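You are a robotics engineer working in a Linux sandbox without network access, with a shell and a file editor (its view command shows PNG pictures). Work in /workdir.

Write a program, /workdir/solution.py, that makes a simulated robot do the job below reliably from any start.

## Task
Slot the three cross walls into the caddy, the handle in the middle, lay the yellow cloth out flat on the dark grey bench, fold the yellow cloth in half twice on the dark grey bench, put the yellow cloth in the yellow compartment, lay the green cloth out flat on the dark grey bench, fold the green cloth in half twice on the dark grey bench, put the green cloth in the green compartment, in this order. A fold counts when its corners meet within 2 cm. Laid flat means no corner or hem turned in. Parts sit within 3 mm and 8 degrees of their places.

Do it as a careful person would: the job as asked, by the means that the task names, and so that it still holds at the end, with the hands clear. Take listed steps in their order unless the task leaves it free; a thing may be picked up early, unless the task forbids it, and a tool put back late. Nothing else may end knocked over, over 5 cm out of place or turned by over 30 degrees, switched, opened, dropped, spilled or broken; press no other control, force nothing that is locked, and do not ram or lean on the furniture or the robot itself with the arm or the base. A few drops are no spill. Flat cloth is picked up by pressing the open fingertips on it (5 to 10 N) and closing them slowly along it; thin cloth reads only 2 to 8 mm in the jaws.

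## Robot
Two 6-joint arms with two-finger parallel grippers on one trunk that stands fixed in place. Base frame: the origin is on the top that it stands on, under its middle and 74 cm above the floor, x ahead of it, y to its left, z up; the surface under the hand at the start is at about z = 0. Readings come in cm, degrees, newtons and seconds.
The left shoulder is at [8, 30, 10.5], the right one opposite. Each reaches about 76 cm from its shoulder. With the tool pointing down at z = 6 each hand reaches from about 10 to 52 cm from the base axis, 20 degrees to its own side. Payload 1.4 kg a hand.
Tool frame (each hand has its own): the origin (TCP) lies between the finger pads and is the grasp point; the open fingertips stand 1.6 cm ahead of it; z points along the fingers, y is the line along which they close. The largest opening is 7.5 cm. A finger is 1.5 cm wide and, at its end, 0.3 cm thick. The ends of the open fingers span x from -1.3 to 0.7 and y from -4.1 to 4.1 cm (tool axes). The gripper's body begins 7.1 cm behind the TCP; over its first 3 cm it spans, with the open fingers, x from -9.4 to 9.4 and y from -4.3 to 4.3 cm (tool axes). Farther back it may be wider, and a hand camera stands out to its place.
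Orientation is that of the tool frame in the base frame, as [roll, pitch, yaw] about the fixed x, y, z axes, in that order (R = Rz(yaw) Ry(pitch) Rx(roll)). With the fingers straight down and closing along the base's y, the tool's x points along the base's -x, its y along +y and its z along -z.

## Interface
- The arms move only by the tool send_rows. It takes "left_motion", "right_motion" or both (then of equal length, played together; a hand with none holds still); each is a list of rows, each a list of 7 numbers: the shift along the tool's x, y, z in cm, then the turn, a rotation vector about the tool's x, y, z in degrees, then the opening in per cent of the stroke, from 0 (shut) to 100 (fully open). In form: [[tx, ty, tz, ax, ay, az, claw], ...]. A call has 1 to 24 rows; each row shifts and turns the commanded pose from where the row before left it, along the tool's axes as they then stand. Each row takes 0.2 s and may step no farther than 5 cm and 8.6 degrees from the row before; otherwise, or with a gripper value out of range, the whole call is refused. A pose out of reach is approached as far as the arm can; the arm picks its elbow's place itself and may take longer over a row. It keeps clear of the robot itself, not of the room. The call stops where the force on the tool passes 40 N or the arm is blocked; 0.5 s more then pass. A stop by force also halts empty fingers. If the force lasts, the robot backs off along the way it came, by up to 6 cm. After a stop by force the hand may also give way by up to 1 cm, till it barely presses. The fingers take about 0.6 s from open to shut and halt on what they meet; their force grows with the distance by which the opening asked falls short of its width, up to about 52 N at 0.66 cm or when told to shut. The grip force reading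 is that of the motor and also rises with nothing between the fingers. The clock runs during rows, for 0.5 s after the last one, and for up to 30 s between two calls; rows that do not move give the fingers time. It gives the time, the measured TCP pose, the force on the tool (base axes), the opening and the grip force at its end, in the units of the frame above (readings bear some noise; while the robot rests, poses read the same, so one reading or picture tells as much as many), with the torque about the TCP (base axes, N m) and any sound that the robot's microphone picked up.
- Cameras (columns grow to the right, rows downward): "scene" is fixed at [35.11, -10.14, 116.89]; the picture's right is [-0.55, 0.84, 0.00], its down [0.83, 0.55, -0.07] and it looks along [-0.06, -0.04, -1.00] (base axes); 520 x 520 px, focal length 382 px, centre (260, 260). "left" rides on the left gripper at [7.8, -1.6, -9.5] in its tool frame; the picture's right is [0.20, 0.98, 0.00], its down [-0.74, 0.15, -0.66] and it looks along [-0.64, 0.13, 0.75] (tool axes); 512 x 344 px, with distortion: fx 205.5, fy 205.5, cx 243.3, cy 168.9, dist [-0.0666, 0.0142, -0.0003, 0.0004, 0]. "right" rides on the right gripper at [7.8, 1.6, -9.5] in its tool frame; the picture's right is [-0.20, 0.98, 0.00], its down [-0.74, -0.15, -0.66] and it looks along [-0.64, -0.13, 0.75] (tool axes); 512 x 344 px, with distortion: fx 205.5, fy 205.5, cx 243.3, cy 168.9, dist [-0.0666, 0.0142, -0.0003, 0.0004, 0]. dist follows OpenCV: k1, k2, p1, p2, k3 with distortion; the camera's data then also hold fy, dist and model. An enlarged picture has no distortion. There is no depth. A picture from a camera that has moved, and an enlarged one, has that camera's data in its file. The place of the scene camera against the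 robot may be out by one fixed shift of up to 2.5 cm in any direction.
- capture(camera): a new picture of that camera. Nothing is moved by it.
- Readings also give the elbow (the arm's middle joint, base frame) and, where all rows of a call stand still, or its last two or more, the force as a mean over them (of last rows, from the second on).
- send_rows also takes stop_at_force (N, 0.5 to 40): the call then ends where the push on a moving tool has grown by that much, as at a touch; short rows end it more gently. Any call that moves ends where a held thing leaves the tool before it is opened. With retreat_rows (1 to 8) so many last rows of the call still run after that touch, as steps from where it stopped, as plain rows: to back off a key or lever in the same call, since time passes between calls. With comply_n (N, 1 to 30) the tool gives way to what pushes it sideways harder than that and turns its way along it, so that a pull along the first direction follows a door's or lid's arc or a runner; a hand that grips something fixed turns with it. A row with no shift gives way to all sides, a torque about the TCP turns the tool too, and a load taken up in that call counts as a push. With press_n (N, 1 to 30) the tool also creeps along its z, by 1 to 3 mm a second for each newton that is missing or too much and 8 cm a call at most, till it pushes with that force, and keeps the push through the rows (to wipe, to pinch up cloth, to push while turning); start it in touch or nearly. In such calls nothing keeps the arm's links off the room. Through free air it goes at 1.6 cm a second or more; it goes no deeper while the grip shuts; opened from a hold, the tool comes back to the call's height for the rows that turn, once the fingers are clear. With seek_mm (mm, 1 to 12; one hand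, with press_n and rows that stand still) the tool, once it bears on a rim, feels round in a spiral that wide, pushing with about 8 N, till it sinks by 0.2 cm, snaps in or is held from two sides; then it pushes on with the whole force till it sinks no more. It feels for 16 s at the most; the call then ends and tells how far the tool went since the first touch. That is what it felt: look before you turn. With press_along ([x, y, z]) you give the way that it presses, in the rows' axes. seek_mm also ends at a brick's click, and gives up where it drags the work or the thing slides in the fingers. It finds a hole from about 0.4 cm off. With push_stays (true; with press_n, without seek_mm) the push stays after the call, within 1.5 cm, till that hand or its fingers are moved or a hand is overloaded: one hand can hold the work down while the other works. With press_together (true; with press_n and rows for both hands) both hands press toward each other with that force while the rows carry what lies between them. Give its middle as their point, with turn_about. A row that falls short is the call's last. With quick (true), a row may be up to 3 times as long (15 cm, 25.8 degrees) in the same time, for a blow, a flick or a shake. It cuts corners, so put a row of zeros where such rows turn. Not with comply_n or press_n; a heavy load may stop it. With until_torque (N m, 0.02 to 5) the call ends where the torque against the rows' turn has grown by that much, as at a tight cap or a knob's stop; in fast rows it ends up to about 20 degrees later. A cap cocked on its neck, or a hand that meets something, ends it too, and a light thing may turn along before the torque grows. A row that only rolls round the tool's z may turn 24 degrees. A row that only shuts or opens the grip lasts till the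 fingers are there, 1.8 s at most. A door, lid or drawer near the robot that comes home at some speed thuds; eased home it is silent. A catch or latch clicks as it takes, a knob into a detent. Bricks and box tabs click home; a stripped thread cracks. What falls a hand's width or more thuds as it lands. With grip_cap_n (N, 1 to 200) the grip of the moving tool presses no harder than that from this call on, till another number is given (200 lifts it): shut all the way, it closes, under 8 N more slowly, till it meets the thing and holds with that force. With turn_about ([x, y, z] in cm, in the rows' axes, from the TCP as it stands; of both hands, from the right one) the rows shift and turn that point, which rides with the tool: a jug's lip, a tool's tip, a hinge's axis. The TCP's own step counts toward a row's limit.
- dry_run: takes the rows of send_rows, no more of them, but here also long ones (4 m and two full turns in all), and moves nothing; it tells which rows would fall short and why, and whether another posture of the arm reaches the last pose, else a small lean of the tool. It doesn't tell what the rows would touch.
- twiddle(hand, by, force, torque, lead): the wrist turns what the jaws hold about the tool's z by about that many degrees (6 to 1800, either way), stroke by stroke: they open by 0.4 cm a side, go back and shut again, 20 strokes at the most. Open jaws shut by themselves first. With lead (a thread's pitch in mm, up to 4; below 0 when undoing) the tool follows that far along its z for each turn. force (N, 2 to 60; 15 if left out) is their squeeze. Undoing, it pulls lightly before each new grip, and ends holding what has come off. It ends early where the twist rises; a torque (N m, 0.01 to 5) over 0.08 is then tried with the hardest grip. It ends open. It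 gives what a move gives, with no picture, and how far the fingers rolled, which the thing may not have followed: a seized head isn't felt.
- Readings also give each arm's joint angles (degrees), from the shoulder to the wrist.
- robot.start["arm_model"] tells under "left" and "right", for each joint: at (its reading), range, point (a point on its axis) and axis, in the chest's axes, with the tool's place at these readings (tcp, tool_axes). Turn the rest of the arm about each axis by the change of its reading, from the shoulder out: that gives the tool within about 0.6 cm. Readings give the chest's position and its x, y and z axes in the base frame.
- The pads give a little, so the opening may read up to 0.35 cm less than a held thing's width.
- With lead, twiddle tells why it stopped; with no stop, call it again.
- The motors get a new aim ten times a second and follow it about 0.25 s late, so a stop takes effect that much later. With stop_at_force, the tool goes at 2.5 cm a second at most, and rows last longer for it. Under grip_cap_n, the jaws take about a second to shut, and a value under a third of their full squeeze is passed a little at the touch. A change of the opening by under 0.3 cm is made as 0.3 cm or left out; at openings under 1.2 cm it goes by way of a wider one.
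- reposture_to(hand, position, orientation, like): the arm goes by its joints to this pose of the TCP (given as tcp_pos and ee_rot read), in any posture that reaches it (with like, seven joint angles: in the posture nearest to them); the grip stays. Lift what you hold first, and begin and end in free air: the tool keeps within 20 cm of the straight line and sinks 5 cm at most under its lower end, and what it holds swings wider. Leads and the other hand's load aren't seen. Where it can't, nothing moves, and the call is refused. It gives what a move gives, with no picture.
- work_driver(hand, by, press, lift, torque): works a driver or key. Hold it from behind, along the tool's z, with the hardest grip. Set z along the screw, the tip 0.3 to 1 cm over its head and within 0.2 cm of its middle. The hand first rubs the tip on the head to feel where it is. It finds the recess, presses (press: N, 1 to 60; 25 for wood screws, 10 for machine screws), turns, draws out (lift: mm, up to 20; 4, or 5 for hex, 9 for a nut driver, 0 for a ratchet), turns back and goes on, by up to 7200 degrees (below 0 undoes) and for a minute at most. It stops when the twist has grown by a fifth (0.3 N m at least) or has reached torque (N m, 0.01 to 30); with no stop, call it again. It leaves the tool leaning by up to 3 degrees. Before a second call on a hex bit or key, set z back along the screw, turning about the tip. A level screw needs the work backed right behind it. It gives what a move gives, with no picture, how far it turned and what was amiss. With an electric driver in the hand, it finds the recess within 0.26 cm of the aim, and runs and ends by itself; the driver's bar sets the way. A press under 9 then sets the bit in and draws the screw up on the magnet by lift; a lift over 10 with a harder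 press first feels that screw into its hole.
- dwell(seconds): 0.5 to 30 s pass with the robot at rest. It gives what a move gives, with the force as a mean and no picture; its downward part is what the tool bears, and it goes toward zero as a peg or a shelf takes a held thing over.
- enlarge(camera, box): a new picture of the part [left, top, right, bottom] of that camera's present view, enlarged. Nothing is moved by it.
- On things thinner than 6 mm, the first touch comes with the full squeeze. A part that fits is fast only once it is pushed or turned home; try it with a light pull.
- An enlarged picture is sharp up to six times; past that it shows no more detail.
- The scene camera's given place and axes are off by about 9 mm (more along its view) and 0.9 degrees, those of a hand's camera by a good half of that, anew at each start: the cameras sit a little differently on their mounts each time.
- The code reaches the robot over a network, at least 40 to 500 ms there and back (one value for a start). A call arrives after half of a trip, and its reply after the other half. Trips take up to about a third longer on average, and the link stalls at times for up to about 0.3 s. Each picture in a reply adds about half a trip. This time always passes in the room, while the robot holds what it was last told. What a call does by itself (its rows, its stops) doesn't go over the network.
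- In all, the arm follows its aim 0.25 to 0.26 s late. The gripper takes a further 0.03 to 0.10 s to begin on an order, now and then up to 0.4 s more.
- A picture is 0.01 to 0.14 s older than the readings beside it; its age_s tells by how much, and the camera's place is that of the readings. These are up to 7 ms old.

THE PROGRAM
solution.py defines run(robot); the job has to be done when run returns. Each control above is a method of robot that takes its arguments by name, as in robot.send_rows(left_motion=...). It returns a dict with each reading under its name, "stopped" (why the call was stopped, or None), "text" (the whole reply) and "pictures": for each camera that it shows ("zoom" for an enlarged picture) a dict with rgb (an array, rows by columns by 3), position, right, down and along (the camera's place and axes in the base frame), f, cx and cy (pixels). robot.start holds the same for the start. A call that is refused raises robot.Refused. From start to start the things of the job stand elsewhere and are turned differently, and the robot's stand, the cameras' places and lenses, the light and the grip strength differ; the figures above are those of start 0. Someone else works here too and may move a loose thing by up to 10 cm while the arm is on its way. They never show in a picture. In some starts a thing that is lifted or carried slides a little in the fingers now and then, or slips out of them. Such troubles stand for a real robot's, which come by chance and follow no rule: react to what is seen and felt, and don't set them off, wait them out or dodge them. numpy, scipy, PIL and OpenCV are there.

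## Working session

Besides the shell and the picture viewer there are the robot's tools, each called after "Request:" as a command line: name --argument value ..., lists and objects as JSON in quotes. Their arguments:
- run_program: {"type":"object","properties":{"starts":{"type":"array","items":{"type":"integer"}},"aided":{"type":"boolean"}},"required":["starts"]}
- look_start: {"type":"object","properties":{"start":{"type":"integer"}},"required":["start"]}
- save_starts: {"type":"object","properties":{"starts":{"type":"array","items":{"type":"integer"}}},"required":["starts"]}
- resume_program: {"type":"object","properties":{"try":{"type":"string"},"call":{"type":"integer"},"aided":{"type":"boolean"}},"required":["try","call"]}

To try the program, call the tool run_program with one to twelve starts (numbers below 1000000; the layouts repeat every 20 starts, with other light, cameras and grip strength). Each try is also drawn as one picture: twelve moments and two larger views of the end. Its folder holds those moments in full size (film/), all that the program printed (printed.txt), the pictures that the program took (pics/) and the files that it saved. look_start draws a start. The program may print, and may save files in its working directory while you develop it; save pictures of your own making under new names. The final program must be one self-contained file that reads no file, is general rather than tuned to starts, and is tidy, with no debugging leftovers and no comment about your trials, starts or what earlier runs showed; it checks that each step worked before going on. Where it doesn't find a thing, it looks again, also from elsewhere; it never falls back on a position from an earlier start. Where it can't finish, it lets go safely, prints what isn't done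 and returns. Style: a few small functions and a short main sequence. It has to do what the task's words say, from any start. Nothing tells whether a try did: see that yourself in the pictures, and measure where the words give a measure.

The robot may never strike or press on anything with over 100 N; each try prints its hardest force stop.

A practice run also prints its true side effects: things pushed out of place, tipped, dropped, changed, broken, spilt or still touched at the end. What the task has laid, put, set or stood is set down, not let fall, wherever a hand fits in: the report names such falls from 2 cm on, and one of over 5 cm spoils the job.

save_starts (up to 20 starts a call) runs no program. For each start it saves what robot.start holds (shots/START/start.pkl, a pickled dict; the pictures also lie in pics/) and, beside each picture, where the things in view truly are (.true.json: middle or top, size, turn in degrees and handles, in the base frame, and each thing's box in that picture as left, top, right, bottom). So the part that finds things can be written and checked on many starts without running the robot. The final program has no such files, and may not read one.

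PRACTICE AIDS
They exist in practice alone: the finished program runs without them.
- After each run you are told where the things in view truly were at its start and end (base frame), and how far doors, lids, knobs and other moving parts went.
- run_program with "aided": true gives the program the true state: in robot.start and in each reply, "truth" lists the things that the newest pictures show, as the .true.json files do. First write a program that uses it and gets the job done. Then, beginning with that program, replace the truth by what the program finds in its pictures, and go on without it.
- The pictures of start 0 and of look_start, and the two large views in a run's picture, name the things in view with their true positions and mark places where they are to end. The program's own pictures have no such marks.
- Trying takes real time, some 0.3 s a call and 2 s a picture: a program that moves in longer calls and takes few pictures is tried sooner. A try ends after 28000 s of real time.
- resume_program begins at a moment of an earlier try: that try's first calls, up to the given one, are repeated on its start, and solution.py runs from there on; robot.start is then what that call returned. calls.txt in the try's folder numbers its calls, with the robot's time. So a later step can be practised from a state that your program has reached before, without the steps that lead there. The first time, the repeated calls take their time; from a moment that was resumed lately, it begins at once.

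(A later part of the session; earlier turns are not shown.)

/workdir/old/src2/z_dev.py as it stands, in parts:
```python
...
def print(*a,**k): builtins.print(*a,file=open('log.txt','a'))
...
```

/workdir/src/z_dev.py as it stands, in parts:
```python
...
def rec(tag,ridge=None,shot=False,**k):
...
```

```bash
cd /workdir && cat src/g_walls.py src/z_dev.py e17.py
```

```text
# ---------------------------------------------------------------- the walls

HOVER, CARRY, WALL_OPENING = 4.6, 10.5, 2.6


def plan_grasp(cell, wall, goal):
    """The cost, the wall's pose, its goal and the hand's pose on it, for the best grasp that suits both; or None."""
    arm, found = cell.right, []
    depth = 3.7 if wall.high[:, 2].max() > 4 else 1.8
    for lean, offset, *flips in itertools.product(range(0, 46, 5), range(2, -7 if depth < 2 else -1, -2), (0, 180), (0, 180)):
        grasp = np.array([offset, 0, depth]), tool(0, lean)
        ends = [(body.origin, body.axes @ turn(flip * UP)) for body, flip in zip((wall, goal), flips)]
        poses = [carried(grasp, ORIGIN, end) for end in ends]
        margin = min(arm.margin(*raised(pose, height)) for pose in poses for height in (0, HOVER + 1))
        lenses = [arm.eye.carried(ORIGIN, pose).origin for pose in poses]
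        room = min(min(dist(lens, arm.base) - 9.8, cell.caddy.gap(lens) - 3) for lens in lenses)
        if margin > 4 and room > 0:
            found.append((lean + abs(offset) + 10 * max(2 - room, 0) + max(22 - margin, 0), *ends, grasp))
    return min(found, key=lambda plan: plan[0], default=None)


def grip(arm, holder, pose, look_at, opening, widths):
    """Close the fingers at `pose` on a part of `holder`, corrected by what `look_at` makes of the hand's picture."""
    arm.move(*arm.route(*raised(pose, HOVER), 12, opening))
    pose = carried(pose, holder.pose, look_at(look(arm)).pose)
    arm.move(*arm.route(*raised(pose, 2.5), 0)[3:], step=2)
    arm.move(pose, step=1.3)
    settle(arm, tries=1)
    log(arm, 'before grip')  # dev
    arm.move((None, None, 0), (None, None, 0), grip=1.5)
    log(arm, 'gripped')  # dev
    if not widths[0] < arm.width < widths[1]:
        raise Lost('the fingers missed')
    return pose


def watch_slot(cell, goal):
    """Bring the left camera to where it sees the slot from the side, and find the caddy in its picture."""
    arm, corners = cell.left, np.r_[goal.corners(), goal.corners() + 7 * UP]
    arm.move(*arm.route(*viewpoint(arm, corners, lambda way: 2 * min(abs(way @ goal.axes[:, 1]), .7), clear=13), 13, 0))
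    cell.watched = cell.caddy
    for points, off in ((None, .6), (np.r_[corners + 5 * X, corners - 5 * X], .15)):
        view = look(arm, points)
        cell.watched, share = fit(view, cell.watched, freedoms(view.origin, off * np.eye(3), 2 * off * np.eye(3)), cell.screens())
        note(f'   watch share {share:.2f} {cell.watched.origin - cell.caddy.origin} {turn_of(cell.watched.axes @ cell.caddy.axes.T)}')  # dev
        keep(view, [cell.watched], cell.screens())  # dev


def sight_wall(cell, wall, caddy, doubt=1.):
    """The wall, which is in or over the caddy, where the left camera shows it along its length and in height."""
    corners = np.r_[wall.corners() + doubt * UP, wall.corners() * [1, 1, 0]]
    view = look(cell.left, np.r_[corners + 4 * X, corners - 4 * X])
    others = [wall.carried(caddy.pose, cell.watched.pose), *cell.screens()]
    fits = [fit(view, cell.watched, on_bench(cell.watched, off, off), others) for off in (.04, .4)]
    cell.watched, caddy_share = fits[fits[1][1] > 1.15 * fits[0][1]]
    keep(view, [cell.watched], others)  # dev
    view = view.carried(cell.watched.pose, caddy.pose)
    along, across, up = wall.axes.T
    ways = freedoms(cell.right.pose[0], [.6 * doubt * along, .03 * across, .4 * doubt * up], [2.5 * doubt * across, .2 * up])
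    found, share = fit(view, wall, ways, [caddy, *cell.screens()])
    note(f'   shares {fits[0][1]:.2f} {fits[1][1]:.2f} {share:.2f} moved {(found.origin - wall.origin) @ wall.axes} {turn_of(wall.axes.T @ found.axes)}')  # dev
    keep(view, [found], [caddy] + cell.screens())  # dev
    if share < SEEN:
        raise Lost('the wall is not to be seen')
    return found


def in_plane(wall, goal):
    """The wall, put in the plane of its slot."""
    tip, axes = carried(wall.pose, goal.pose, ORIGIN)
    return wall.placed(*carried((tip * [1, 0, 1], turn(turn_of(axes) * Y)), ORIGIN, goal.pose))


def offset_of(wall, goal):
    """How far the wall's worse end is from its goal along its length, across it and in height."""
    return np.abs([(wall.point(end, 0, 0) - goal.point(end, 0, 0)) @ goal.axes for end in (-10, 10)]).max(0)


def align_wall(cell, wall, goal):
    """Bring the held wall right over its slot; gives the wall in the hand's axes and the caddy as the hand sees it."""
    arm = cell.right
    for attempt in range(5):
        caddy, pose = cell.locate(look(arm), cell.caddy, [wall.carried(ORIGIN, arm.pose)]), arm.pose
        if attempt < 2:
            wall = sight_wall(cell, wall.carried(ORIGIN, pose), caddy, 2.5 if attempt == 0 else 1).carried(pose, ORIGIN)
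        held, over = wall.carried(ORIGIN, pose), goal.placed(*raised(goal.carried(cell.caddy.pose, caddy.pose).pose, HOVER))
        note(f'  align off {offset_of(held, over)} true {true_wall(cell, goal)}')  # dev
        if attempt and (offset_of(held, over) < (.25, .2, .6)).all():
            break
        arm.move(carried(pose, held.pose, over.pose), step=1.5, spin=3)
        settle(arm, within=.1, tries=2)
    return wall, caddy


def enter_slot(cell, wall, seat, caddy, drift):
    """Lower the held wall, swaying it across the slot's mouth; tells whether both its ends went in."""
    arm, across = cell.right, seat.axes[:, 1]
    tip, axes = carried(ORIGIN, wall.pose, seat.pose)
    arm.move((tip + 2 * UP - drift * across, axes), step=.5)
    log(arm, 'mouth')  # dev
    arm.move(*[(tip + height * UP + (sway - drift) * across,)
               for height, sway in ((1.9, .45), (1.8, -.45), (1.7, .45), (1.6, -.45), (1.3, 0), (.9, 0))], step=.4)
    log(arm, 'half down')  # dev
    if arm.pose[0][2] > tip[2] + 2.1:
        return False
    seen = sight_wall(cell, in_plane(wall.carried(ORIGIN, arm.pose), seat), caddy)
    note(f'  half off {offset_of(seen, seat)} {(seen.origin - seat.origin) @ seat.axes} true {true_wall(cell, seat)}')  # dev
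    return offset_of(seen, seat)[2] < 2.1


def sink_wall(cell, wall, goal, seat):
    """Let the wall sink in its slots; while one end stays up, shift it toward the other. Tells whether it is home."""
    arm = cell.right
    for _ in range(4):
        arm.move((None, None, WALL_OPENING), (), raised(carried(ORIGIN, wall.pose, seat.pose), .4), grip=1)
        caddy = cell.locate(look(arm), cell.caddy, [seat])
        seat = goal.carried(cell.caddy.pose, caddy.pose)
        seen = sight_wall(cell, seat.placed(*raised(seat.pose, .4)), caddy, 1.2)
        back, front = (seen.point(end, 0, 0)[2] - seat.origin[2] for end in (-9, 9))
        note(f'  sunk {back:.2f} {front:.2f} {(seen.origin - seat.origin) @ seat.axes} true {true_wall(cell, seat)}')  # dev
        if max(back, front) < .5:
            return True
        arm.move(raised(carried(ORIGIN, wall.pose, seat.pose), .4))
        arm.move((None, None, 0), (), grip=1.5)
        arm.move((arm.aim[0] + .8 * np.sign(back - front) * seat.axes[:, 0],), (), step=.2)
    return False


def seat_wall(cell, wall, goal):
    """Bring the held wall (given in the hand's axes) home in its slot."""
    arm, drift = cell.right, 0.
    for _ in range(9):
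        wall, caddy = align_wall(cell, wall, goal)
        seat = goal.carried(cell.caddy.pose, caddy.pose)
        if enter_slot(cell, wall, seat, caddy, drift) and sink_wall(cell, wall, goal, seat):
            return
        held = wall.carried(ORIGIN, arm.pose)
        seat = goal.carried(cell.caddy.pose, cell.locate(look(arm), cell.caddy, [held]).pose)
        drift = np.clip(drift + .6 * (held.origin - seat.origin) @ seat.axes[:, 1], -.35, .35)
        note(f'  stuck drift {drift:.2f} true {true_wall(cell, goal)}')  # dev
        tip, axes = carried(ORIGIN, wall.pose, seat.pose)
        arm.move((tip + 2 * UP, axes), (tip + (HOVER + 1) * UP,), step=1)
    raise Trouble('a wall does not go down in its slot')


def choose_wall(cell, index):
    """The place in the rest of a wall for this slot, and the plan for it; an awkward rest is set straight first."""
    for attempt in range(2):
        plans = {place: plan for place in cell.waiting if bool(place) == bool(index)
                 if (plan := plan_grasp(cell, PLACES[place].placed(cell.rest.point(0, place, .5), cell.rest.axes), cell.slot(index)))}
        if plans:
            return min(plans.items(), key=lambda item: item[1][0])
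        if attempt or not index:
            raise Trouble('no grasp suits both the rest and the slot')
        move_rest(cell, at([30, cell.caddy.origin[1] - 25]), [70, 90, 250, 270])


def slot_wall(cell, index):
    """Take a wall from the rest and put it in this slot."""
    arm = cell.right
    place, (_, start, end, grasp) = choose_wall(cell, index)
    note(f'== slot {index} place {place} grasp {grasp[0]} lean {np.degrees(np.arcsin(grasp[1][0, 2])):.0f}')  # dev
    goal = cell.slot(index).placed(*end)
    watch_slot(cell, goal)
    pose = grip(arm, cell.rest, carried(grasp, ORIGIN, start), lambda view: cell.locate(view, cell.rest, [cell.caddy]),
                WALL_OPENING, (.25, .7))
    cell.waiting.remove(place)
    cell.rest = rest_with(cell.waiting).placed(*cell.rest.pose)
    arm.move(raised(pose, HOVER), step=1.5)
    arm.move(*arm.route(*raised(carried(grasp, ORIGIN, end), HOVER + 3), grasp[0][2] + CARRY), step=2.5, spin=5)
    seat_wall(cell, goal.carried(carried(grasp, ORIGIN, end), ORIGIN), goal)
    arm.move(raised(arm.aim, 6), step=2)
    cell.slotted.append(index)
    note(f'  released {true_wall(cell, goal)}')  # dev


def move_rest(cell, place, angles=range(0, 360, 15)):
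    """Carry the rest, by one of its rails, to this place and one of these angles."""
    arm, rest, found = cell.right, cell.rest, []
    for rail, yaw, lean, goal in itertools.product((-4.8, 4.8), (-90, 90), (0, 10, 20), [turn(a * UP) for a in angles]):
        grasp = np.array([rail, 0, .75]), tool(yaw, lean)
        poses = [carried(grasp, ORIGIN, end) for end in (rest.pose, (place, goal))]
        margin = min(arm.margin(*pose) for pose in poses)
        room = min(min(dist(p, arm.base) + 2, dist(p, (0, 0))) for pose in poses for p in (pose[0], arm.eye.carried(ORIGIN, pose).origin))
        found.append((min(margin, 12) + min(room, 18) - lean / 10 - np.linalg.norm(turn_of(goal @ rest.axes.T)) / 60, len(found), *poses))
    _, _, start, end = max(found)
    note(f'== move rest {start[0]} {arm.attitude(*start)} -> {end[0]} {arm.attitude(*end)}')  # dev
    pose = grip(arm, rest, start, lambda view: cell.locate(view, rest, [cell.caddy]), 3.6, (1.2, 2))
    arm.move(raised(pose, .5), raised(end, .5), step=2, spin=4)
    arm.move(raised(end, -.1), step=.8)
    arm.move((None, None, 3.6), (None, None, 3.6), raised(end, 6), step=2, grip=1)
    cell.rest = upright(cell.locate(look(arm), rest.carried(start, end), [cell.caddy]))
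import time, pickle, builtins, traceback
np.set_printoptions(precision=2, suppress=True, linewidth=200)
T0=time.time(); DEV={'n':0,'truth':{},'t':0,'calls':0}
def note(*a): builtins.print(*a,file=open('log.txt','a'))
def A(*v): return np.array(v,float)
class Spy:
    def __init__(s,robot): s.r=robot; s.start=robot.start; s.Refused=robot.Refused; s.see(robot.start)
    def see(s,r):
        if r.get('truth') is not None and r.get('pictures'): DEV['truth']=r['truth']
        DEV['t']=r.get('t',DEV['t'])
    def __getattr__(s,k):
        def f(**kw):
            DEV['calls']+=1
            r=getattr(s.r,k)(**kw); s.see(r)
            if r.get('stopped'): note('   STOP',DEV['calls'],str(r['stopped'])[:150])
            if 'out of reach' in r.get('text',''): note('   TEXT',DEV['calls'],[l[:500] for l in r['text'].split('\n') if 'reach' in l])
            return r
        return f
def log(a,what=''):
    p,R=a.pose
    note(f"  {what} {a.name[0]} t={DEV['t']} c={DEV['calls']} real={time.time()-T0:.0f} tip={p} d={p-a.aim[0]} dR={turn_of(R@a.aim[1].T).round(1)} F={a.read('wrist_force')} w={a.width}")
def things(name): return [t for t in DEV['truth'] if t['name']==name]
def true_wall(cell,goal):
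    W=things('end wall')+things('handle wall'); C=things('cloth caddy')
    if not W or not C: return None
    w=min(W,key=lambda t:dist(t['centre'],goal.origin)); c=C[0]; R=turn(wrap(c['yaw']-90,180)*UP)
    d=(A(*w['centre'])-at(c['centre']))@R; d[0]=wrap(d[0],PITCH); d[2]-=.5+w['size'][2]/2
    return f"{d} yaw {wrap(w['yaw']-c['yaw'],180):.0f} tilt {w['tilt']} z {w['foot_top_z']} caddy {c['centre'][:2]} {c['yaw']}"
def keep_image(im,tag=''):
    DEV['n']+=1; cv2.imwrite(f"k{DEV['n']:03d}_{DEV['calls']}{tag}.jpg",np.ascontiguousarray(im[...,::-1]))
def keep(v,bodies,others=()):
    im=v.rgb.copy()
    for b in bodies:
        for u in outline(v,b,list(others),.4)[1]:
            x,y=u.round().astype(int); im[y,x]=(255,0,255)
    keep_image(im)
def safe(f,*a,**k):
    try: return f(*a,**k)
    except Trouble as e: note('   TROUBLE',e)
def true_cloth(cell,colour,patch=None):
    T=things(colour+' cloth'); C=things('cloth caddy') or [DEV.get('cad')]
    if not T: return 'unseen'
    c=DEV['cad']=C[0]; t=T[0]
    P=np.array([carried((A(*p),np.eye(3)),(at(c['centre']),turn(wrap(c['yaw']-90,180)*UP)),cell.caddy.pose)[0] for p in t['own_corners']])
    D=sorted(np.linalg.norm(a-b) for a,b in itertools.combinations(P,2))
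    s=f"TRUE open {t['lies_open']} top {t['top_z']} d {A(*D).round(1)} corners {' '.join(str(p.round(1)) for p in P)}"
    if patch is not None and D[0]>20: s+=f" err {A(*[min(dist(p,q) for p in P) for q in patch.corners]).round(1)}"
    return s
def keep_patch(v,patch):
    g=ground_grid(patch.origin-22,patch.origin+22,.11)[::-1,::-1]; im=v.sample(g)
    for c in patch.corners: cv2.circle(im,tuple(int(x) for x in ((g[0,0]-c)[1::-1]/.11)),3,(255,0,255),1)
    keep_image(im,'c')
class _P(pickle.Pickler):
    def persistent_id(s,o):
        if isinstance(o,type) and globals().get(o.__name__) is o: return o.__name__
        if isinstance(o,Spy): return 'ROBOT'
def _new(c): return c.__new__(c)
class _P2(_P):
    def reducer_override(s,o):
        if not isinstance(o,type) and globals().get(type(o).__name__) is type(o): return (object.__new__,(type(o),),o.__dict__)
        return NotImplemented
def mark(cell,name,**extra):
    note(f"## {name} call {DEV['calls']+DEV.get('base',0)} t={DEV['t']}")
    with open(f'cp_{name}.pkl','wb') as f: _P2(f).dump((cell,extra,DEV['calls']+DEV.get('base',0),DEV.get('cad')))
def restore(robot,run,name):
    spy=Spy(robot)
    class U(pickle.Unpickler):
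        def persistent_load(s,k): return spy if k=='ROBOT' else globals()[k]
    import glob
    cell,extra,DEV['base'],DEV['cad']=U(open(f'/workdir/runs/{run}/cp_{name}.pkl','rb')).load()
    for a in cell.arms: a.__dict__.setdefault('push',0.)
    DEV["cell"]=cell; return cell,extra
def true_corners(cell,colour):
    T=things(colour+' cloth'); C=things('cloth caddy') or [DEV.get('cad')]
    if not T: return None
    c=DEV['cad']=C[0]
    return np.array([carried((A(*p),np.eye(3)),(at(c['centre']),turn(wrap(c['yaw']-90,180)*UP)),cell.caddy.pose)[0] for p in T[0]['own_corners']])
def rec(tag,ridge=None,shot=False,**k):
    import json
    cell=DEV['cell']
    if shot:
        for a in cell.arms: keep_image(look(a).rgb,tag[0]+a.name[0])
        if not things(DEV['colour']+' cloth'): cell.overhead()
    d=dict(tag=tag,stage=DEV.get('stage'),colour=DEV['colour'],v=DEV['v'],n=DEV['n'],P=true_corners(cell,DEV['colour']),tips=[a.pose[0] for a in cell.arms],w=[a.width for a in cell.arms],**k)
    if ridge: d.update(middle=ridge.middle,angle=ridge.angle,opening=ridge.opening)
    open('rec.jsonl','a').write(json.dumps(d,default=lambda o:np.round(o,2).tolist())+'\n')
def run(robot):
    cell=DEV['cell']=Cell(Spy(robot))
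    DEV['v']=int(robot.start['pictures']['scene']['rgb'].astype(int).sum())%4; note('VARIANT',DEV['v'])
    try:
        survey(cell); cell.find_rest()
        for index in (0,1,-1): mark(cell,f'wall{index}'); slot_wall(cell,index)
        cell.home=cell.rest.pose; mark(cell,'rest')
        move_rest(cell,A(11,cell.caddy.origin[1]-18,0))
        for colour in ('yellow','green'):
            DEV['colour']=colour; mark(cell,colour); p=None
            for stage,f in (('flat',lay_flat),('once',fold_once),('twice',fold_twice),('in',put_in)):
                DEV['stage']=stage; p=f(cell,colour,*([p] if p else [])); mark(cell,colour+stage,p=p)
            cell.stand_aside(); keep_image(cell.overhead(cell.caddy.corners()).rgb,'e'); note('END',true_cloth(cell,colour)); rec('see')
            DEV['v']^=3
    except Exception: note(traceback.format_exc())
```

```bash
cd /workdir && cat src/h_cloth.py; cat ed.py mk.sh lg.sh
```

```text
# ---------------------------------------------------------------- seeing the cloths

SIDE, CELL = 28.2, .2
SHADES = {'yellow': YELLOW, 'green': GREEN}
DIAGONALS = np.array([[1, 1, 0], [-1, 1, 0], [-1, -1, 0], [1, -1, 0.]])


class Patch(Placed):
    """A cloth's outline, with the rectangle round it, whose x lies within 45 degrees of `toward`."""

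    def __init__(self, view, points, toward):
        self.view, self.points, self.area = view, points, len(points) * CELL ** 2
        middle, _, angle = cv2.minAreaRect(np.float32(points[:, :2]))
        self.angle = toward + wrap(angle - toward, 90)
        self.origin, self.axes = at(middle), turn(self.angle * UP)
        local = (points - self.origin) @ self.axes
        self.size = np.ptp(local, axis=0)[:2] + CELL
        reach = local @ DIAGONALS.T
        self.corners = np.array([points[r > r.max() - CELL].mean(0) for r in reach.T]) + CELL / 2 * DIAGONALS @ self.axes.T

    def sheet(self, colour, size):
        """A model of the cloth, if it is a rectangle of this size."""
        return Body([((-size[0] / 2, size[0] / 2), (-size[1] / 2, size[1] / 2), (0, .02), (SHADES[colour],) * 3)]).placed(
            self.origin + .2 * UP, self.axes)

    def chord(self, point, way):
        """Where the line through `point` along `way` enters and leaves the cloth."""
        along = (self.points - point)[abs((self.points - point) @ np.cross(UP, way)) < 1] @ way
        return point + along.min() * way, point + along.max() * way


def cloth_patch(cell, view, colour, toward):
    """The largest patch of this colour on the bench, or None."""
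    grid = ground_grid((-25, -102), (62, 2), CELL, .15)
    mask = view.sample(grid, tints(view)[colour]) > .5
    for body in (cell.caddy, cell.rest):
        mask &= ~within((grid - body.origin) @ body.axes, *(body.high.max(0)[:2] + 1.2)).astype(bool)
    labels, count = ndimage.label(ndimage.binary_opening(mask, iterations=2))
    sizes = np.bincount(labels.ravel(), minlength=2)[1:]
    if sizes.max() * CELL ** 2 < 40:
        return None
    return Patch(view, at([0, 0], -.15) + grid[ndimage.binary_fill_holes(labels == 1 + sizes.argmax())], toward)


def see_cloth(cell, colour, expected, toward=0.):
    """The cloth from above, with the arms out of the way of the place where it is expected."""
    for _ in range(3):
        if expected[1] < -42:
            cell.stand_aside(right=35, radius=36)
        else:
            cell.stand_aside()
        around = expected + 24 * DIAGONALS
        view = cell.overhead(None if expected[1] < -42 else around)
        patch = cloth_patch(cell, view, colour, toward) or cloth_patch(cell, cell.overhead(), colour, toward)
        if patch is None:
            expected = at([30, -85 - expected[1]])
        elif (patch.origin[1] < -42) == (expected[1] < -42):
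            note(f'  see {colour} at {patch.origin[:2]} {patch.angle:.1f} size {patch.size} area {patch.area:.0f} {true_cloth(cell, colour, patch)}')  # dev
            keep_patch(view, patch); rec('see')  # dev
            return patch
        else:
            expected = patch.origin
    raise Trouble(f'the {colour} cloth was not found')


# ---------------------------------------------------------------- handling the cloths

PRESS, RUN = 8., 21.


def least_lean(arm, stops):
    """The least lean at which the hand reaches all stops (point, yaw), or None."""
    return next((lean for lean in range(0, 41, 5) if all(arm.margin(p, tool(yaw, lean)) > 7 for p, yaw in stops)), None)


def bear(arms, force):
    """Let the hands, which touch the bench, bear straight down with this force."""
    rows = {arm: [] for arm in arms}
    for arm in arms:
        for arm.push in np.linspace(arm.push, force, 5)[1:]:
            rows[arm] += arm.rows([(*arm.aim, arm.opening)])
    send(rows)


def press(spots):
    """Bring open fingertips down on the bench at a pose for each arm, till both fingers of each hand bear."""
    drive({arm: [raised(pose, 1.5)] for arm, pose in spots.items()}, step=2)
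    settle(*spots, within=.15, tries=2)
    drive({arm: [pose] for arm, pose in spots.items()}, step=.5)
    for arm in spots: log(arm, 'touch')  # dev
    bear(spots, PRESS)
    rolls, last = dict.fromkeys(spots, 1.2), dict.fromkeys(spots, 0.)
    for _ in range(6):
        plans = {}
        for arm in spots:
            (tip, axes), axis = arm.aim, unit(np.cross(UP, arm.aim[1][:, 1]))
            moment, lack = arm.read('moment') @ axis, PRESS - arm.read('wrist_force')[2]
            log(arm, f'level {moment:.2f} push {arm.push:.1f}')  # dev
            roll = np.sign(moment) * (abs(moment) > .016 * arm.opening and rolls[arm] > .4)
            rolls[arm] /= 2 if roll * last[arm] < 0 else 1
            if roll or lack > 2.5:
                arm.push = min(arm.push + np.clip(lack / 3, 0, 1.5), 1.6 * PRESS)
                plans[arm], last[arm] = [(tip - .03 * UP, turn(roll * rolls[arm] * axis) @ axes)], roll or last[arm]
        if not plans:
            break
        drive(plans)


def gather(arms):
    """Shut the fingers slowly along the bench."""
    send({arm: [[0] * 6 + [100 * opening / STROKE] for opening in (*np.linspace(arm.opening, 1.3, 7)[1:], 0)] for arm in arms})
    for arm in arms:
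        arm.opening = 0
        log(arm, 'pinched')  # dev


class Ridge:
    """A line across a cloth, which the left hand holds at its start and the right hand at its end."""

    def __init__(self, cell, sheet, start, end, stances, opening):
        start, end = at(sheet.point(*start, 0)), at(sheet.point(*end, 0))
        self.cell, self.arms, self.sheet, self.opening = cell, cell.arms, sheet, opening
        self.middle, self.angle = (start + end) / 2, bearing(end - start)
        self.hands = [(-arm.side * dist(start, end) / 2 * X + abs(lean) / 90 * UP, tool(yaw, lean))
                      for arm, (yaw, lean) in zip(self.arms, stances)]

    def poses(self, middle, angle, tilt=0., apart=0.):
        """The hands' poses with the ridge at this place and angle, tilted the way it is laid down."""
        frame = middle, turn(angle * UP) @ turn(tilt * X)
        return {arm: carried((tip - arm.side * apart * X, axes), ORIGIN, frame) for arm, (tip, axes) in zip(self.arms, self.hands)}

    def move(self, *stops, opening=None, **how):
        poses = [self.poses(*stop) for stop in stops]
        drive({arm: [(*pose[arm], opening) for pose in poses] for arm in self.arms}, **how)

    def pinch(self):
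        """Gather the cloth up along the line, each hand where its own camera shows the place."""
        cell, spots = self.cell, self.poses(self.middle, self.angle)
        over = self.poses(self.middle + 8 * UP, self.angle, apart=4)
        drive({arm: arm.route(*arm.reaching(pose[0], arm.attitude(*pose)), 10, self.opening) for arm, pose in over.items()})
        self.move((self.middle + 5 * UP, self.angle, 0, 1.5))
        for arm, (tip, axes) in spots.items():
            seen = cell.locate(look(arm), self.sheet, [cell.caddy, cell.rest], .6, 1.5)
            spots[arm] = at(carried((tip, axes), self.sheet.pose, seen.pose)[0], tip[2]), turn(turn_of(seen.axes @ self.sheet.axes.T) * UP) @ axes
        rec('plan', self, spots=[p[0] for p in spots.values()])  # dev
        press(spots)
        rec('pressed', self)  # dev
        gather(self.arms)
        rec('gathered', self, True)  # dev
        frame = self.middle, turn(self.angle * UP)
        self.hands = [carried((at(arm.pose[0], tip[2]), axes), frame, ORIGIN) for arm, (tip, axes) in spots.items()]
        bear(self.arms, 0)

    def lay(self, end, angle, tilts, *lift, over=0.):
        """Lift the ridge by these stops till the cloth hangs, draw its hem along toward `end`, lay it down and let go."""
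        way, hang = heading(angle - 90), (SIDE - self.opening) / 2 + .5
        stops = [(end - back * way + (height + over * back / RUN) * UP, angle, tilts[1] + (tilts[0] - tilts[1]) * back / RUN)
                 for back, height in ((RUN, hang + 3.2), (RUN - 1.5, hang + 1.4), (10, hang - 1.5), (1.5, 2.4), (0, 1.2))]
        self.move((self.middle + 2.5 * UP, self.angle), step=1.5)
        rec('raised', self, True)  # dev
        self.move(*lift, stops[0], step=1.5, spin=4)
        rec('hung', self, True)  # dev
        self.move(*stops[1:], step=1.2)
        rec('laid', self, True)  # dev
        back = np.sin(np.radians(tilts[1])) * way + np.cos(np.radians(tilts[1])) * UP
        self.move((end + 1.6 * UP, angle, tilts[1]), opening=2.2, grip=.8)
        self.move((end + 1.6 * UP + 3.5 * back, angle, tilts[1]), (end + 3.5 * back + 7 * UP, angle, tilts[1] / 2, 3), step=1.2, spin=4)


def fold_place(cell):
    return at([cell.right.base[0] + 26, cell.caddy.origin[1] - 18 - SIDE / 2])


def trail(patch, grip, path):
    """How far a cloth turns that is drawn along `path` by the point `grip`, given from its middle."""
    turned = 0.
    for step in np.diff(path, axis=0):
        turned += np.degrees(np.cross(turn(turned * UP) @ grip, step)[2] / (patch.size @ patch.size / 14 + grip @ grip))
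    return turned


def slide(cell, patch, goal, angle):
    """Draw the cloth to the goal by a fingertip, pressed on where that turns it to `angle` on the way."""
    arm, way, found = cell.right, unit(goal - patch.origin), []
    for x, y, quarter in itertools.product(np.linspace(-11, 11, 23), np.linspace(-11, 11, 23), (-90, 0, 90)):
        grip, by = patch.axes @ [x, y, 0], wrap(angle - patch.angle, 90) + quarter
        path = np.linspace(patch.origin + grip, goal + turn(by * UP) @ grip, 10)
        if grip @ way > 3 and abs(by) < 60 and all(19 < dist(p, arm.base) < 58 for p in path):
            found.append((abs(trail(patch, grip, path) - by) + abs(by) / 5 - grip @ way, len(found), path, by))
    if not found:
        raise Trouble('the cloth is out of reach')
    _, _, path, by = min(found)
    note(f' slide {patch.origin} -> {goal} by {by:.0f} cost {min(found)[0]:.0f} path {path[0]} {path[-1]}')  # dev
    yaw = bearing(path.mean(0) - arm.base)
    poses = [arm.reaching(p, arm.attitude(p, tool(yaw + turned))) for p, turned in zip(path, np.linspace(-by / 2, by / 2, 10))]
    arm.move(*arm.route(*raised(poses[0], 2), 9, 0))
    arm.move(poses[0], step=.8)
    bear([arm], 4)
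    log(arm, 'on')  # dev
    arm.move(*poses[1:], step=1.8)
    log(arm, 'slid')  # dev
    bear([arm], 0)
    arm.move((at(arm.pose[0], 6),), step=2)


def lay_flat(cell, colour):
    """Bring the cloth, flat and square, to where both hands reach it."""
    goal, expected = fold_place(cell), at([25, -62])
    for _ in range(5):
        patch = see_cloth(cell, colour, expected)
        if dist(patch.origin, goal) < 3.5 and -20 < patch.angle < 4:
            return patch
        expected = goal if patch.origin[0] > goal[0] - 6 else at([goal[0], patch.origin[1] + 4])
        slide(cell, patch, expected, -8)
    raise Trouble(f'the {colour} cloth could not be laid flat')


def fold_once(cell, colour, patch):
    sheet = upright(cell.locate(patch.view, patch.sheet(colour, (SIDE, SIDE)), [cell.caddy, cell.rest], .5, 1.5))
    sheet = sheet.placed(*raised(sheet.pose, .2))
    lean = max(least_lean(cell.left, [(sheet.point(0, SIDE / 2 - 2, 2.5), patch.angle - 90)]), 10)
    ridge = Ridge(cell, sheet, (0, SIDE / 2 - 2), (0, 2 - SIDE / 2), [(0, lean), (180, 10)], 6.5 if DEV['v'] & 2 else 5.5)
    place = at([cell.right.base[0] + 23.8, cell.caddy.origin[1] - 24.5])
    note(f' fold once lean {lean}')  # dev
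    ridge.pinch()
    ridge.lay(place, -121, (54, 12), (ridge.middle + [2, 0, 13], ridge.angle, 25))
    return see_cloth(cell, colour, patch.origin, -31)


def fold_twice(cell, colour, patch):
    half = patch.size[0] / 2 - .2
    sheet = upright(cell.locate(patch.view, patch.sheet(colour, (2 * half, SIDE)), [cell.caddy, cell.rest], .5, 1.5))
    sheet = sheet.placed(*raised(sheet.pose, .3))
    ridge = Ridge(cell, sheet, (1.8 - half, 0), (half - 2.3, 0), [(0, 30), (0, -20)], 6.5 if DEV['v'] & 2 else 5.5)
    place = at([cell.right.base[0] + 27, cell.caddy.origin[1] - 30]) if DEV['v'] & 1 else at([cell.right.base[0] + 22, cell.caddy.origin[1] - 26])
    ridge.pinch()
    ridge.lay(place, -90, (50, 55) if DEV['v'] & 1 else (30, 25), (ridge.middle + [0, 1.5, 6], ridge.angle - 15, 8), (ridge.middle + [3, 3, 14], ridge.angle - 35, 20))
    return see_cloth(cell, colour, patch.origin)


def put_in(cell, colour, patch):
    start, end = patch.corners[1:3]
    across = unit(end - start)
    nose = patch.chord(patch.origin, np.cross(UP, across))[0]
    sheet = patch.sheet(colour, patch.size - .4)
    ends = [((nose + .3 * np.cross(UP, across) + side * 5.6 * across - sheet.origin) @ sheet.axes)[:2] for side in (-1, 1)]
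    ridge = Ridge(cell, sheet, *ends, [(0, 22), (180, 37)], 5.5)
    middle = cell.caddy.point((1 if colour == 'yellow' else -1) * PITCH / 2, 0, .5)
    angle = wrap(bearing(cell.caddy.axes[:, 0]), 180) - 90
    place = middle + 5.3 * heading(angle - 90)
    note(f' put in {ridge.middle} {ridge.angle} -> {place} {angle}')  # dev
    ridge.pinch()
    ridge.lay(place + UP * (DEV['v'] & 1), angle, (25, 25) if DEV['v'] & 1 else (20, 8), (ridge.middle + [5, 0, 8], ridge.angle, 12), (ridge.middle + [9, 2, 16], ridge.angle, 15),
              (at([place[0] + RUN, -12], 18), angle, 20), (place + [RUN, 0, 18], angle, 20), over=2)
def sub(f,a,b,n=1):
    f='/workdir/src/'+f
    s=open(f).read(); assert s.count(a)>=1,(f,a); assert n==0 or s.count(a)==1,(f,a,s.count(a)); open(f,'w').write(s.replace(a,b))
def cut(f,a,b,new):
    "replace from the start of a up to the start of b (b=None: to the end)"
    f='/workdir/src/'+f
    s=open(f).read(); i=s.index(a); j=len(s) if b is None else s.index(b,i+1); open(f,'w').write(s[:i]+new+s[j:])
cd /workdir; cat src/[a-y]_*.py src/z_dev.py $1 > solution.py
# lg.sh RUN STARTS PATTERN [WIDTH]
for s in $2; do echo "--- $s"; grep -v "^  File\|^    [a-z~^]\|^      *[~^]\|Traceback" runs/$1_start$s/log.txt | grep -- "$3" | sed 's/ real=[0-9]*//; s/  */ /g; s/\[ /[/g; s/ \]/]/g' | cut -c1-${4:-200}; done
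```

```bash
cd /workdir && ls e*.py runs | tr '\n' ' '; echo; for f in e9 e10 e11 e12 e13 e14 e15 e16 e18; do echo "=== $f"; grep -v "^def run\|except\|try:" $f.py | cut -c1-170 | head -14; done 2>/dev/null
```

```text
e1.py e10.py e11.py e12.py e13.py e14.py e15.py e16.py e17.py e18.py e2.py e3.py e4.py e5.py e6.py e7.py e8.py e9.py ed.py  runs: 002_start1 003_start0 004_start2 005_start0 006_start2 007_start2 008_start2 009_start2 010_start2 011_start2 011_start5 011_start7 012_start0 012_start1 012_start10 012_start11 012_start2 012_start3 012_start4 012_start5 012_start6 012_start7 012_start8 012_start9 013_start1 013_start10 013_start5 013_start6 014_start0 014_start1 014_start12 014_start13 014_start2 014_start4 014_start5 014_start8 015_start0 015_start1 015_start13 015_start2 015_start4 015_start8 016_start0 016_start2 016_start8 017_start0 017_start13 017_start17 017_start2 017_start5 017_start8 018_start8 019_start8 020_start8 021_start0 021_start2 021_start5 021_start8 022_start0 022_start1 022_start10 022_start11 022_start2 022_start3 022_start4 022_start5 022_start6 022_start7 022_start8 022_start9 023_start6 024_start6 025_start0 025_start12 025_start14 025_start15 025_start17 025_start18 025_start19 025_start6 026_start12 027_start12 028_start12 029_start12 030_start12 031_start12 032_start12 033_start12 034_start12 035_start12 036_start1 036_start2 036_start3 036_start4 036_start5 036_start7 036_start8 036_start9 037_start0 037_start10 037_start15 037_start3 037_start4 037_start6 037_start7 037_start9 038_start12 039_start0 039_start10 039_start15 039_start3 039_start4 039_start6 039_start7 039_start9 
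=== e9
    cell=Cell(Spy(robot))
        survey(cell); cell.find_rest()
        note('rest',cell.rest.origin,things('wall rest')[0]['centre'],things('cloth caddy')[0]['centre'])
        for index in (0,1,-1): mark(cell,f'wall{index}'); slot_wall(cell,index)
        cell.home=cell.rest.pose; mark(cell,'rest')
        move_rest(cell,A(11,cell.caddy.origin[1]-18,0)); note(things('wall rest'))
        mark(cell,'cloth')
        colour=DEV['colour']='yellow'
        p=lay_flat(cell,colour); mark(cell,'flat',p=p); p=fold_once(cell,colour,p); mark(cell,'once',p=p); p=fold_twice(cell,colour,p); mark(cell,'twice',p=p)
        log(cell.right,'end')
=== e10
    arms=[Arm(robot,'left'),Arm(robot,'right')]; rng=np.random.default_rng(3); data=[]
    DEAD_BAND[:]=0
    for i in range(16):
        base={}
        for a in arms:
            while True:
                tip=at(a.base+rng.uniform(18,56)*heading(a.side*rng.uniform(-10,25)),rng.uniform(9,14))
                if a.margin(*pose)>9 and dist(a.eye.carried(ORIGIN,pose).origin,a.base)>13: base[a]=pose; break
        drive({a:a.route(*base[a],10) for a in arms})
        for k in range(4):
            s=rng.choice([-1,1],6) if k%2==0 else -s
            rows={}
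            for a in arms:
                q=a.joints(*base[a]); q0=inverse(a.base,*a.command)
=== e11
    robot=Spy(robot)
    robot.start=dict(robot.start); robot.start['pictures']={n:robot.capture(camera=n)['pictures'][n] for n in ('left','right','scene')}
    arm=Arm(robot,'right'); arm.opening=0
    def see(w):
        capture(robot,'right'); note(w,DEV['t'],arm.pose[0],arm.attitude(*arm.pose),arm.width,arm.read('grasp_force'),arm.read('wrist_force'),[(t['centre'],t['yaw']) for 
    see('start')
    for i in range(8):
        arm.move(raised(arm.aim,.7)); see(i)
    robot.dwell(seconds=3); see('wait')
=== e12
    cell,_=restore(robot,'022_start6','wall1')
    for a in cell.arms: a.reply=robot.start
    s=cell.slot(1)
    for e in (-9.45,9.45): keep_image(look(cell.left,s.point(e,0,3.5)+2.5*np.r_[np.eye(3),-np.eye(3)]).rgb,'z')
    keep_image(look(cell.right).rgb,'z'); note(true_wall(cell,s),cell.right.attitude(*cell.right.pose),cell.right.joints(*cell.right.pose))
    keep_image(cell.overhead(s.corners()+[[-3,-3,0],[3,3,0]]*4).rgb,'z')
=== e13
    cell,extra=restore(robot,'025_start12','once'); p=extra['p']; DEV['colour']='yellow'; arm=cell.right
        for y,ins,depth in ((0,1.8,1.),(8,1.8,1.8),(-8,1.5,.6),(0,-11,1.)):
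            pt=p.origin+p.axes@A(p.size[0]/2-abs(ins),y,0); R=tool(p.angle,0)
            press({arm:(pt,R)},PINCH,depth)
            keep_image(look(arm).rgb,'a')
            for rows in ([[0, 0, .011 * (-1) ** i, 0, 0, 0, 100 * w / STROKE] for i, w in enumerate([*np.linspace(PINCH, 1.3, 8)[1:], 0])], [[0] * 7]):
                arm.reply=arm.robot.send_rows(right_motion=rows)
            arm.opening=0; log(arm,f'pinched {y} {ins} {depth}')
            keep_image(look(arm).rgb,'b')
            arm.move((pt+4*UP,R),step=1.5); keep_image(look(arm).rgb,'c'); log(arm,'up'); note(true_cloth(cell,'yellow'))
            arm.move((pt+.3*UP,R),step=1.5); arm.move((None,None,PINCH+1),(pt+6*UP,),step=1.5,grip=1); keep_image(look(arm).rgb,'d'); note(true_cloth(cell,'yellow'))
=== e14
    cell,extra=restore(robot,'025_start12','once'); L,R=cell.left,cell.right
        for yaw in (0,-90):
            L.move(*L.route(A(34,14,10),tool(yaw,0),14,2.5))
            R.move(*R.route(A(33,-24,22),tool(60,65),14,7.5))
            p,M=L.pose; mid=p-14*M[:,2]
            v=look(R,np.array([mid+s*17*UP+t*12*X for s in (-1,1) for t in (-1,1)]))
            u,w=np.meshgrid(np.arange(-15,15,.05),np.arange(-30,2,.05))
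            im=v.sample(p+u[...,None]*M[:,0 if yaw==0 else 1]+w[...,None]*M[:,2]); im=(255*(im/255.)**.55).astype(np.uint8)
            im[::100]=(255,0,0); im[:,::100]=(255,0,0); keep_image(im,'g'); note(v.origin,p)
=== e15
    cell,extra=restore(robot,'032_start12','once'); colour=DEV['colour']='yellow'
        p=extra['p']
        p=fold_twice(cell,colour,p); mark(cell,'twice',p=p); put_in(cell,colour,p)
        cell.stand_aside(); keep_image(cell.overhead(cell.caddy.corners()).rgb,'e'); note(true_cloth(cell,colour))
=== e16
def shot(arm,tag):
    p=arm.pose[0]; keep_image(look(arm,np.array([p+3.5*d+z*UP for d in DIAGONALS for z in (-1,2)])).rgb,tag)
def gather(arms):
    for ws in (np.linspace(PINCH,3.5,5)[1:],np.linspace(3.5,1.3,5)[1:],[0]):
        rows=[[0,0,0,0,0,0,100*w/STROKE] for i,w in enumerate(ws)]
        reply=arms[0].robot.send_rows(**{arm.name+'_motion':rows for arm in arms})
        for arm in arms: arm.reply,arm.opening=reply,0; log(arm,'g')
        shot(arms[0],'g')
    global PINCH
    cell,extra=restore(robot,'032_start12','once'); colour=DEV['colour']='yellow'
        patch=extra['p']; PINCH=7.
        a, b = patch.corners[[0, 3]]
        across = np.cross(unit(a - b), UP)
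        start, end = patch.chord((a + b) / 2, across)
=== e18
def truth(cell,tag):
    cell.overhead(A(32,-22,0)+24*DIAGONALS); note('  ',tag,true_cloth(cell,'yellow'))
def nudge(cell,p,by,force=3):
    arm=cell.right; R=tool(bearing(p-arm.base))
    arm.move(*arm.route(p+2*UP,R,6,0)); arm.move((p+.3*UP,R),step=.8); bear([arm],force); log(arm,'on')
    arm.move((p+.3*UP+by,R),step=.4); log(arm,'slid'); bear([arm],0); arm.move((at(arm.pose[0],5),),step=2)
def flip1(cell,patch,opening=4.5,out=1.,tilt=35):
    arm=cell.right
    far,near=patch.corners[:2].mean(0),patch.corners[2:].mean(0); way=unit(near-far); L=dist(far,near)
    inner=opening-out; p0=far+(inner-opening/2)*way; yaw=bearing(way)+90; ax=np.cross(UP,way)
    R=turn(-2*ax)@tool(yaw)
    arm.move(*arm.route(p0+3*UP,R,9,opening)); press({arm:(p0+.1*UP,R)}); keep_image(look(arm).rgb,'p')
    gather([arm]); keep_image(look(arm).rgb,'g'); note('   pinched',true_cloth(cell,'yellow')); p0=at(arm.pose[0]); bear([arm],0)
    run=L-2*inner
```

```bash
cd /workdir && grep "^##" runs/039_start9/log.txt; ls runs/039_start9/k*.jpg | sed 's/.*\///' | tail -52 | tr '\n' ' '; cat mont.py; python3 - <<'E'
import json
for l in open('/workdir/runs/039_start9/rec.jsonl'):
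    d=json.loads(l)
    if d['colour']=='yellow': print(d['stage'],d['tag'],d['n'],d['P'],d['tips'],d['w'])
E
```

```text
## wall0 call 14 t=26.7
## wall1 call 39 t=67.7
## wall-1 call 68 t=112.3
## rest call 103 t=164.7
## yellow call 113 t=181.2
## yellowflat call 124 t=209.0
## yellowonce call 156 t=263.3
## yellowtwice call 184 t=315.8
## yellowin call 216 t=363.7
## green call 219 t=371.6
## greenflat call 237 t=416.9
## greenonce call 270 t=466.6
k052_124.jpg k053_128.jpg k054_129.jpg k055_140gl.jpg k056_141gr.jpg k057_144rl.jpg k058_145rr.jpg k059_147hl.jpg k060_148hr.jpg k061_150ll.jpg k062_151lr.jpg k063_156c.jpg k064_156.jpg k065_159.jpg k066_160.jpg k067_168gl.jpg k068_169gr.jpg k069_172rl.jpg k070_173rr.jpg k071_176hl.jpg k072_177hr.jpg k073_179ll.jpg k074_180lr.jpg k075_184c.jpg k076_188.jpg k077_189.jpg k078_201gl.jpg k079_202gr.jpg k080_205rl.jpg k081_206rr.jpg k082_209hl.jpg k083_210hr.jpg k084_213ll.jpg k085_214lr.jpg k086_219e.jpg k087_221c.jpg k088_229c.jpg k089_237c.jpg k090_237.jpg k091_241.jpg k092_242.jpg k093_254gl.jpg k094_255gr.jpg k095_258rl.jpg k096_259rr.jpg k097_261hl.jpg k098_262hr.jpg k099_264ll.jpg k100_265lr.jpg k101_270c.jpg k102_270.jpg k103_273.jpg import sys
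from PIL import Image, ImageDraw
def mont(files, out, cols=3, scale=1.0):
    ims=[Image.open(f).convert('RGB') for f in files]
    ims=[i.resize((int(i.width*scale),int(i.height*scale)),Image.LANCZOS) for i in ims]
    w=max(i.width for i in ims); h=max(i.height for i in ims)
    rows=(len(ims)+cols-1)//cols
    M=Image.new('RGB',(w*cols,h*rows))
    for k,(i,f) in enumerate(zip(ims,files)):
        ImageDraw.Draw(i).text((3,3),f.split('/')[-1],fill=(255,0,255))
        M.paste(i,(k%cols*w,k//cols*h))
    M.save(out)
if __name__=='__main__':
    mont(sys.argv[4:],sys.argv[1],int(sys.argv[2]),float(sys.argv[3]))
flat see 50 [[48.59, -78.21, 0.1], [53.48, -51.07, -3.7], [28.51, -43.27, 0.1], [21.23, -70.43, 0.1]] [[41.6, 26.89, 14.08], [35.65, -9.54, 14.2]] [0.0, 3.6]
flat see 51 [[43.81, -43.35, 0.1], [48.2, -15.61, 0.1], [20.36, -10.73, 0.1], [16.08, -38.47, 0.3]] [[31.05, 27.98, 13.93], [16.43, -52.44, 14.32]] [0.0, 0.0]
once plan 54 [[43.81, -43.35, 0.1], [48.2, -15.61, 0.1], [20.36, -10.73, 0.1], [16.08, -38.47, 0.3]] [[34.72, -13.32, 5.34], [28.86, -39.65, 5.06]] [5.48, 5.52]
once pressed 54 [[43.81, -43.35, 0.1], [48.2, -15.61, 0.1], [20.36, -10.73, 0.1], [16.08, -38.47, 0.3]] [[33.97, -14.63, 0.05], [29.34, -38.14, 0.21]] [5.48, 5.52]
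once gathered 56 [[41.31, -42.97, 0.1], [46.19, -15.23, 0.1], [22.46, -10.92, 0.1], [17.88, -38.65, 0.3]] [[34.0, -14.48, 0.07], [29.28, -38.11, 0.21]] [0.2, 0.24]
once raised 58 [[40.51, -42.57, 0.1], [44.99, -14.74, 0.1], [23.66, -10.91, 0.1], [18.98, -38.64, 0.3]] [[34.47, -14.72, 4.15], [29.57, -38.16, 2.81]] [0.2, 0.24]
once hung 60 [[41.71, -43.16, 3.6], [55.62, -18.65, 3.9], [55.32, -18.76, 2.5], [41.41, -43.07, 3.5]] [[53.78, -18.86, 15.0], [41.42, -39.91, 14.98]] [0.2, 0.24]
once laid 62 [[33.27, -37.53, 0.2], [47.38, -13.52, 0.2], [47.28, -13.62, 0.1], [32.57, -37.14, 0.1]] [[36.18, -8.53, 1.36], [23.81, -29.1, 1.44]] [0.2, 0.24]
once see 63 [[33.17, -37.53, 0.1], [47.28, -13.32, 0.2], [47.18, -13.52, 0.1], [32.57, -37.14, 0.1]] [[30.59, 27.98, 13.97], [16.42, -52.47, 14.14]] [2.16, 2.24]
twice plan 66 [[33.17, -37.53, 0.1], [47.28, -13.32, 0.2], [47.18, -13.52, 0.1], [32.57, -37.14, 0.1]] [[28.73, -17.56, 4.84], [39.95, -24.89, 5.18]] [5.48, 5.52]
twice pressed 66 [[33.17, -37.53, 0.1], [47.28, -13.32, 0.2], [47.18, -13.52, 0.1], [32.57, -37.14, 0.1]] [[30.14, -19.3, 0.11], [37.68, -24.37, 0.26]] [5.48, 5.52]
twice gathered 68 [[37.65, -35.0, 0.1], [46.29, -15.43, 0.2], [46.39, -15.43, 0.1], [34.66, -35.92, 0.1]] [[30.3, -19.19, 0.11], [37.56, -24.33, 0.27]] [0.2, 0.32]
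twice raised 70 [[37.95, -34.59, 0.1], [46.2, -15.73, 0.2], [46.3, -15.73, 0.1], [35.05, -35.52, 0.1]] [[30.37, -19.07, 1.99], [37.43, -24.27, 2.57]] [0.2, 0.32]
twice hung 72 [[53.13, -33.07, 4.1], [55.91, -29.95, 3.4], [55.8, -29.35, 2.3], [52.92, -30.88, 2.4]] [[53.19, -19.58, 15.31], [52.85, -28.3, 14.29]] [0.2, 0.32]
twice laid 74 [[42.94, -33.65, 0.1], [43.92, -31.95, 0.4], [45.02, -31.04, 0.2], [45.02, -31.24, 0.1]] [[32.67, -19.54, 1.39], [32.18, -28.37, 0.65]] [0.2, 0.32]
twice see 75 [[42.94, -33.65, 0.1], [43.92, -31.95, 0.4], [45.02, -31.04, 0.1], [44.92, -31.24, 0.1]] [[30.55, 27.78, 14.01], [16.43, -52.52, 14.05]] [2.2, 2.2]
in plan 77 [[42.94, -33.65, 0.1], [43.92, -31.95, 0.4], [45.02, -31.04, 0.1], [44.92, -31.24, 0.1]] [[31.75, -17.57, 4.89], [30.29, -32.06, 5.54]] [5.48, 5.52]
in pressed 77 [[42.94, -33.65, 0.1], [43.92, -31.95, 0.4], [45.02, -31.04, 0.1], [44.92, -31.24, 0.1]] [[31.9, -19.14, 0.11], [30.13, -29.98, 0.36]] [5.44, 5.52]
in gathered 79 [[40.84, -34.37, 0.1], [42.13, -32.86, 0.3], [43.52, -31.65, 0.1], [43.13, -32.15, 0.1]] [[32.15, -19.08, 0.64], [30.72, -30.07, 0.37]] [0.44, 0.12]
in raised 81 [[39.34, -33.58, 0.1], [40.52, -31.97, 0.3], [41.81, -30.66, 0.1], [41.42, -31.27, 0.1]] [[32.15, -19.55, 4.95], [31.03, -30.19, 2.9]] [0.16, 0.12]
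in hung 83 [[51.2, -2.89, 7.5], [52.5, -3.18, 13.0], [49.62, 6.9, 3.3], [49.34, 4.5, 2.8]] [[50.24, 11.71, 18.48], [50.38, 0.4, 17.42]] [0.16, 0.12]
in laid 85 [[39.4, -3.38, 0.6], [36.9, -3.0, 0.6], [43.83, 5.75, 0.9], [44.14, 3.56, 1.0]] [[29.86, 11.58, 3.09], [29.66, 0.38, 3.04]] [0.16, 0.12]
in see 86 [[39.5, -3.38, 0.6], [37.5, -3.1, 0.7], [43.83, 5.75, 0.6], [44.14, 3.56, 0.9]] [[30.7, 27.89, 14.09], [16.31, -52.43, 14.12]] [2.16, 2.2]
```

```bash
cd /workdir && r=runs/039_start9; python3 mont.py v/m.png 4 0.85 $r/k063_156c.jpg $r/k065_159.jpg $r/k067*.jpg $r/k068*.jpg $r/k069*.jpg $r/k070*.jpg $r/k071*.jpg $r/k072*.jpg $r/k073*.jpg $r/k074*.jpg $r/k075*.jpg $r/k086*.jpg
```

```text
(no output)
```

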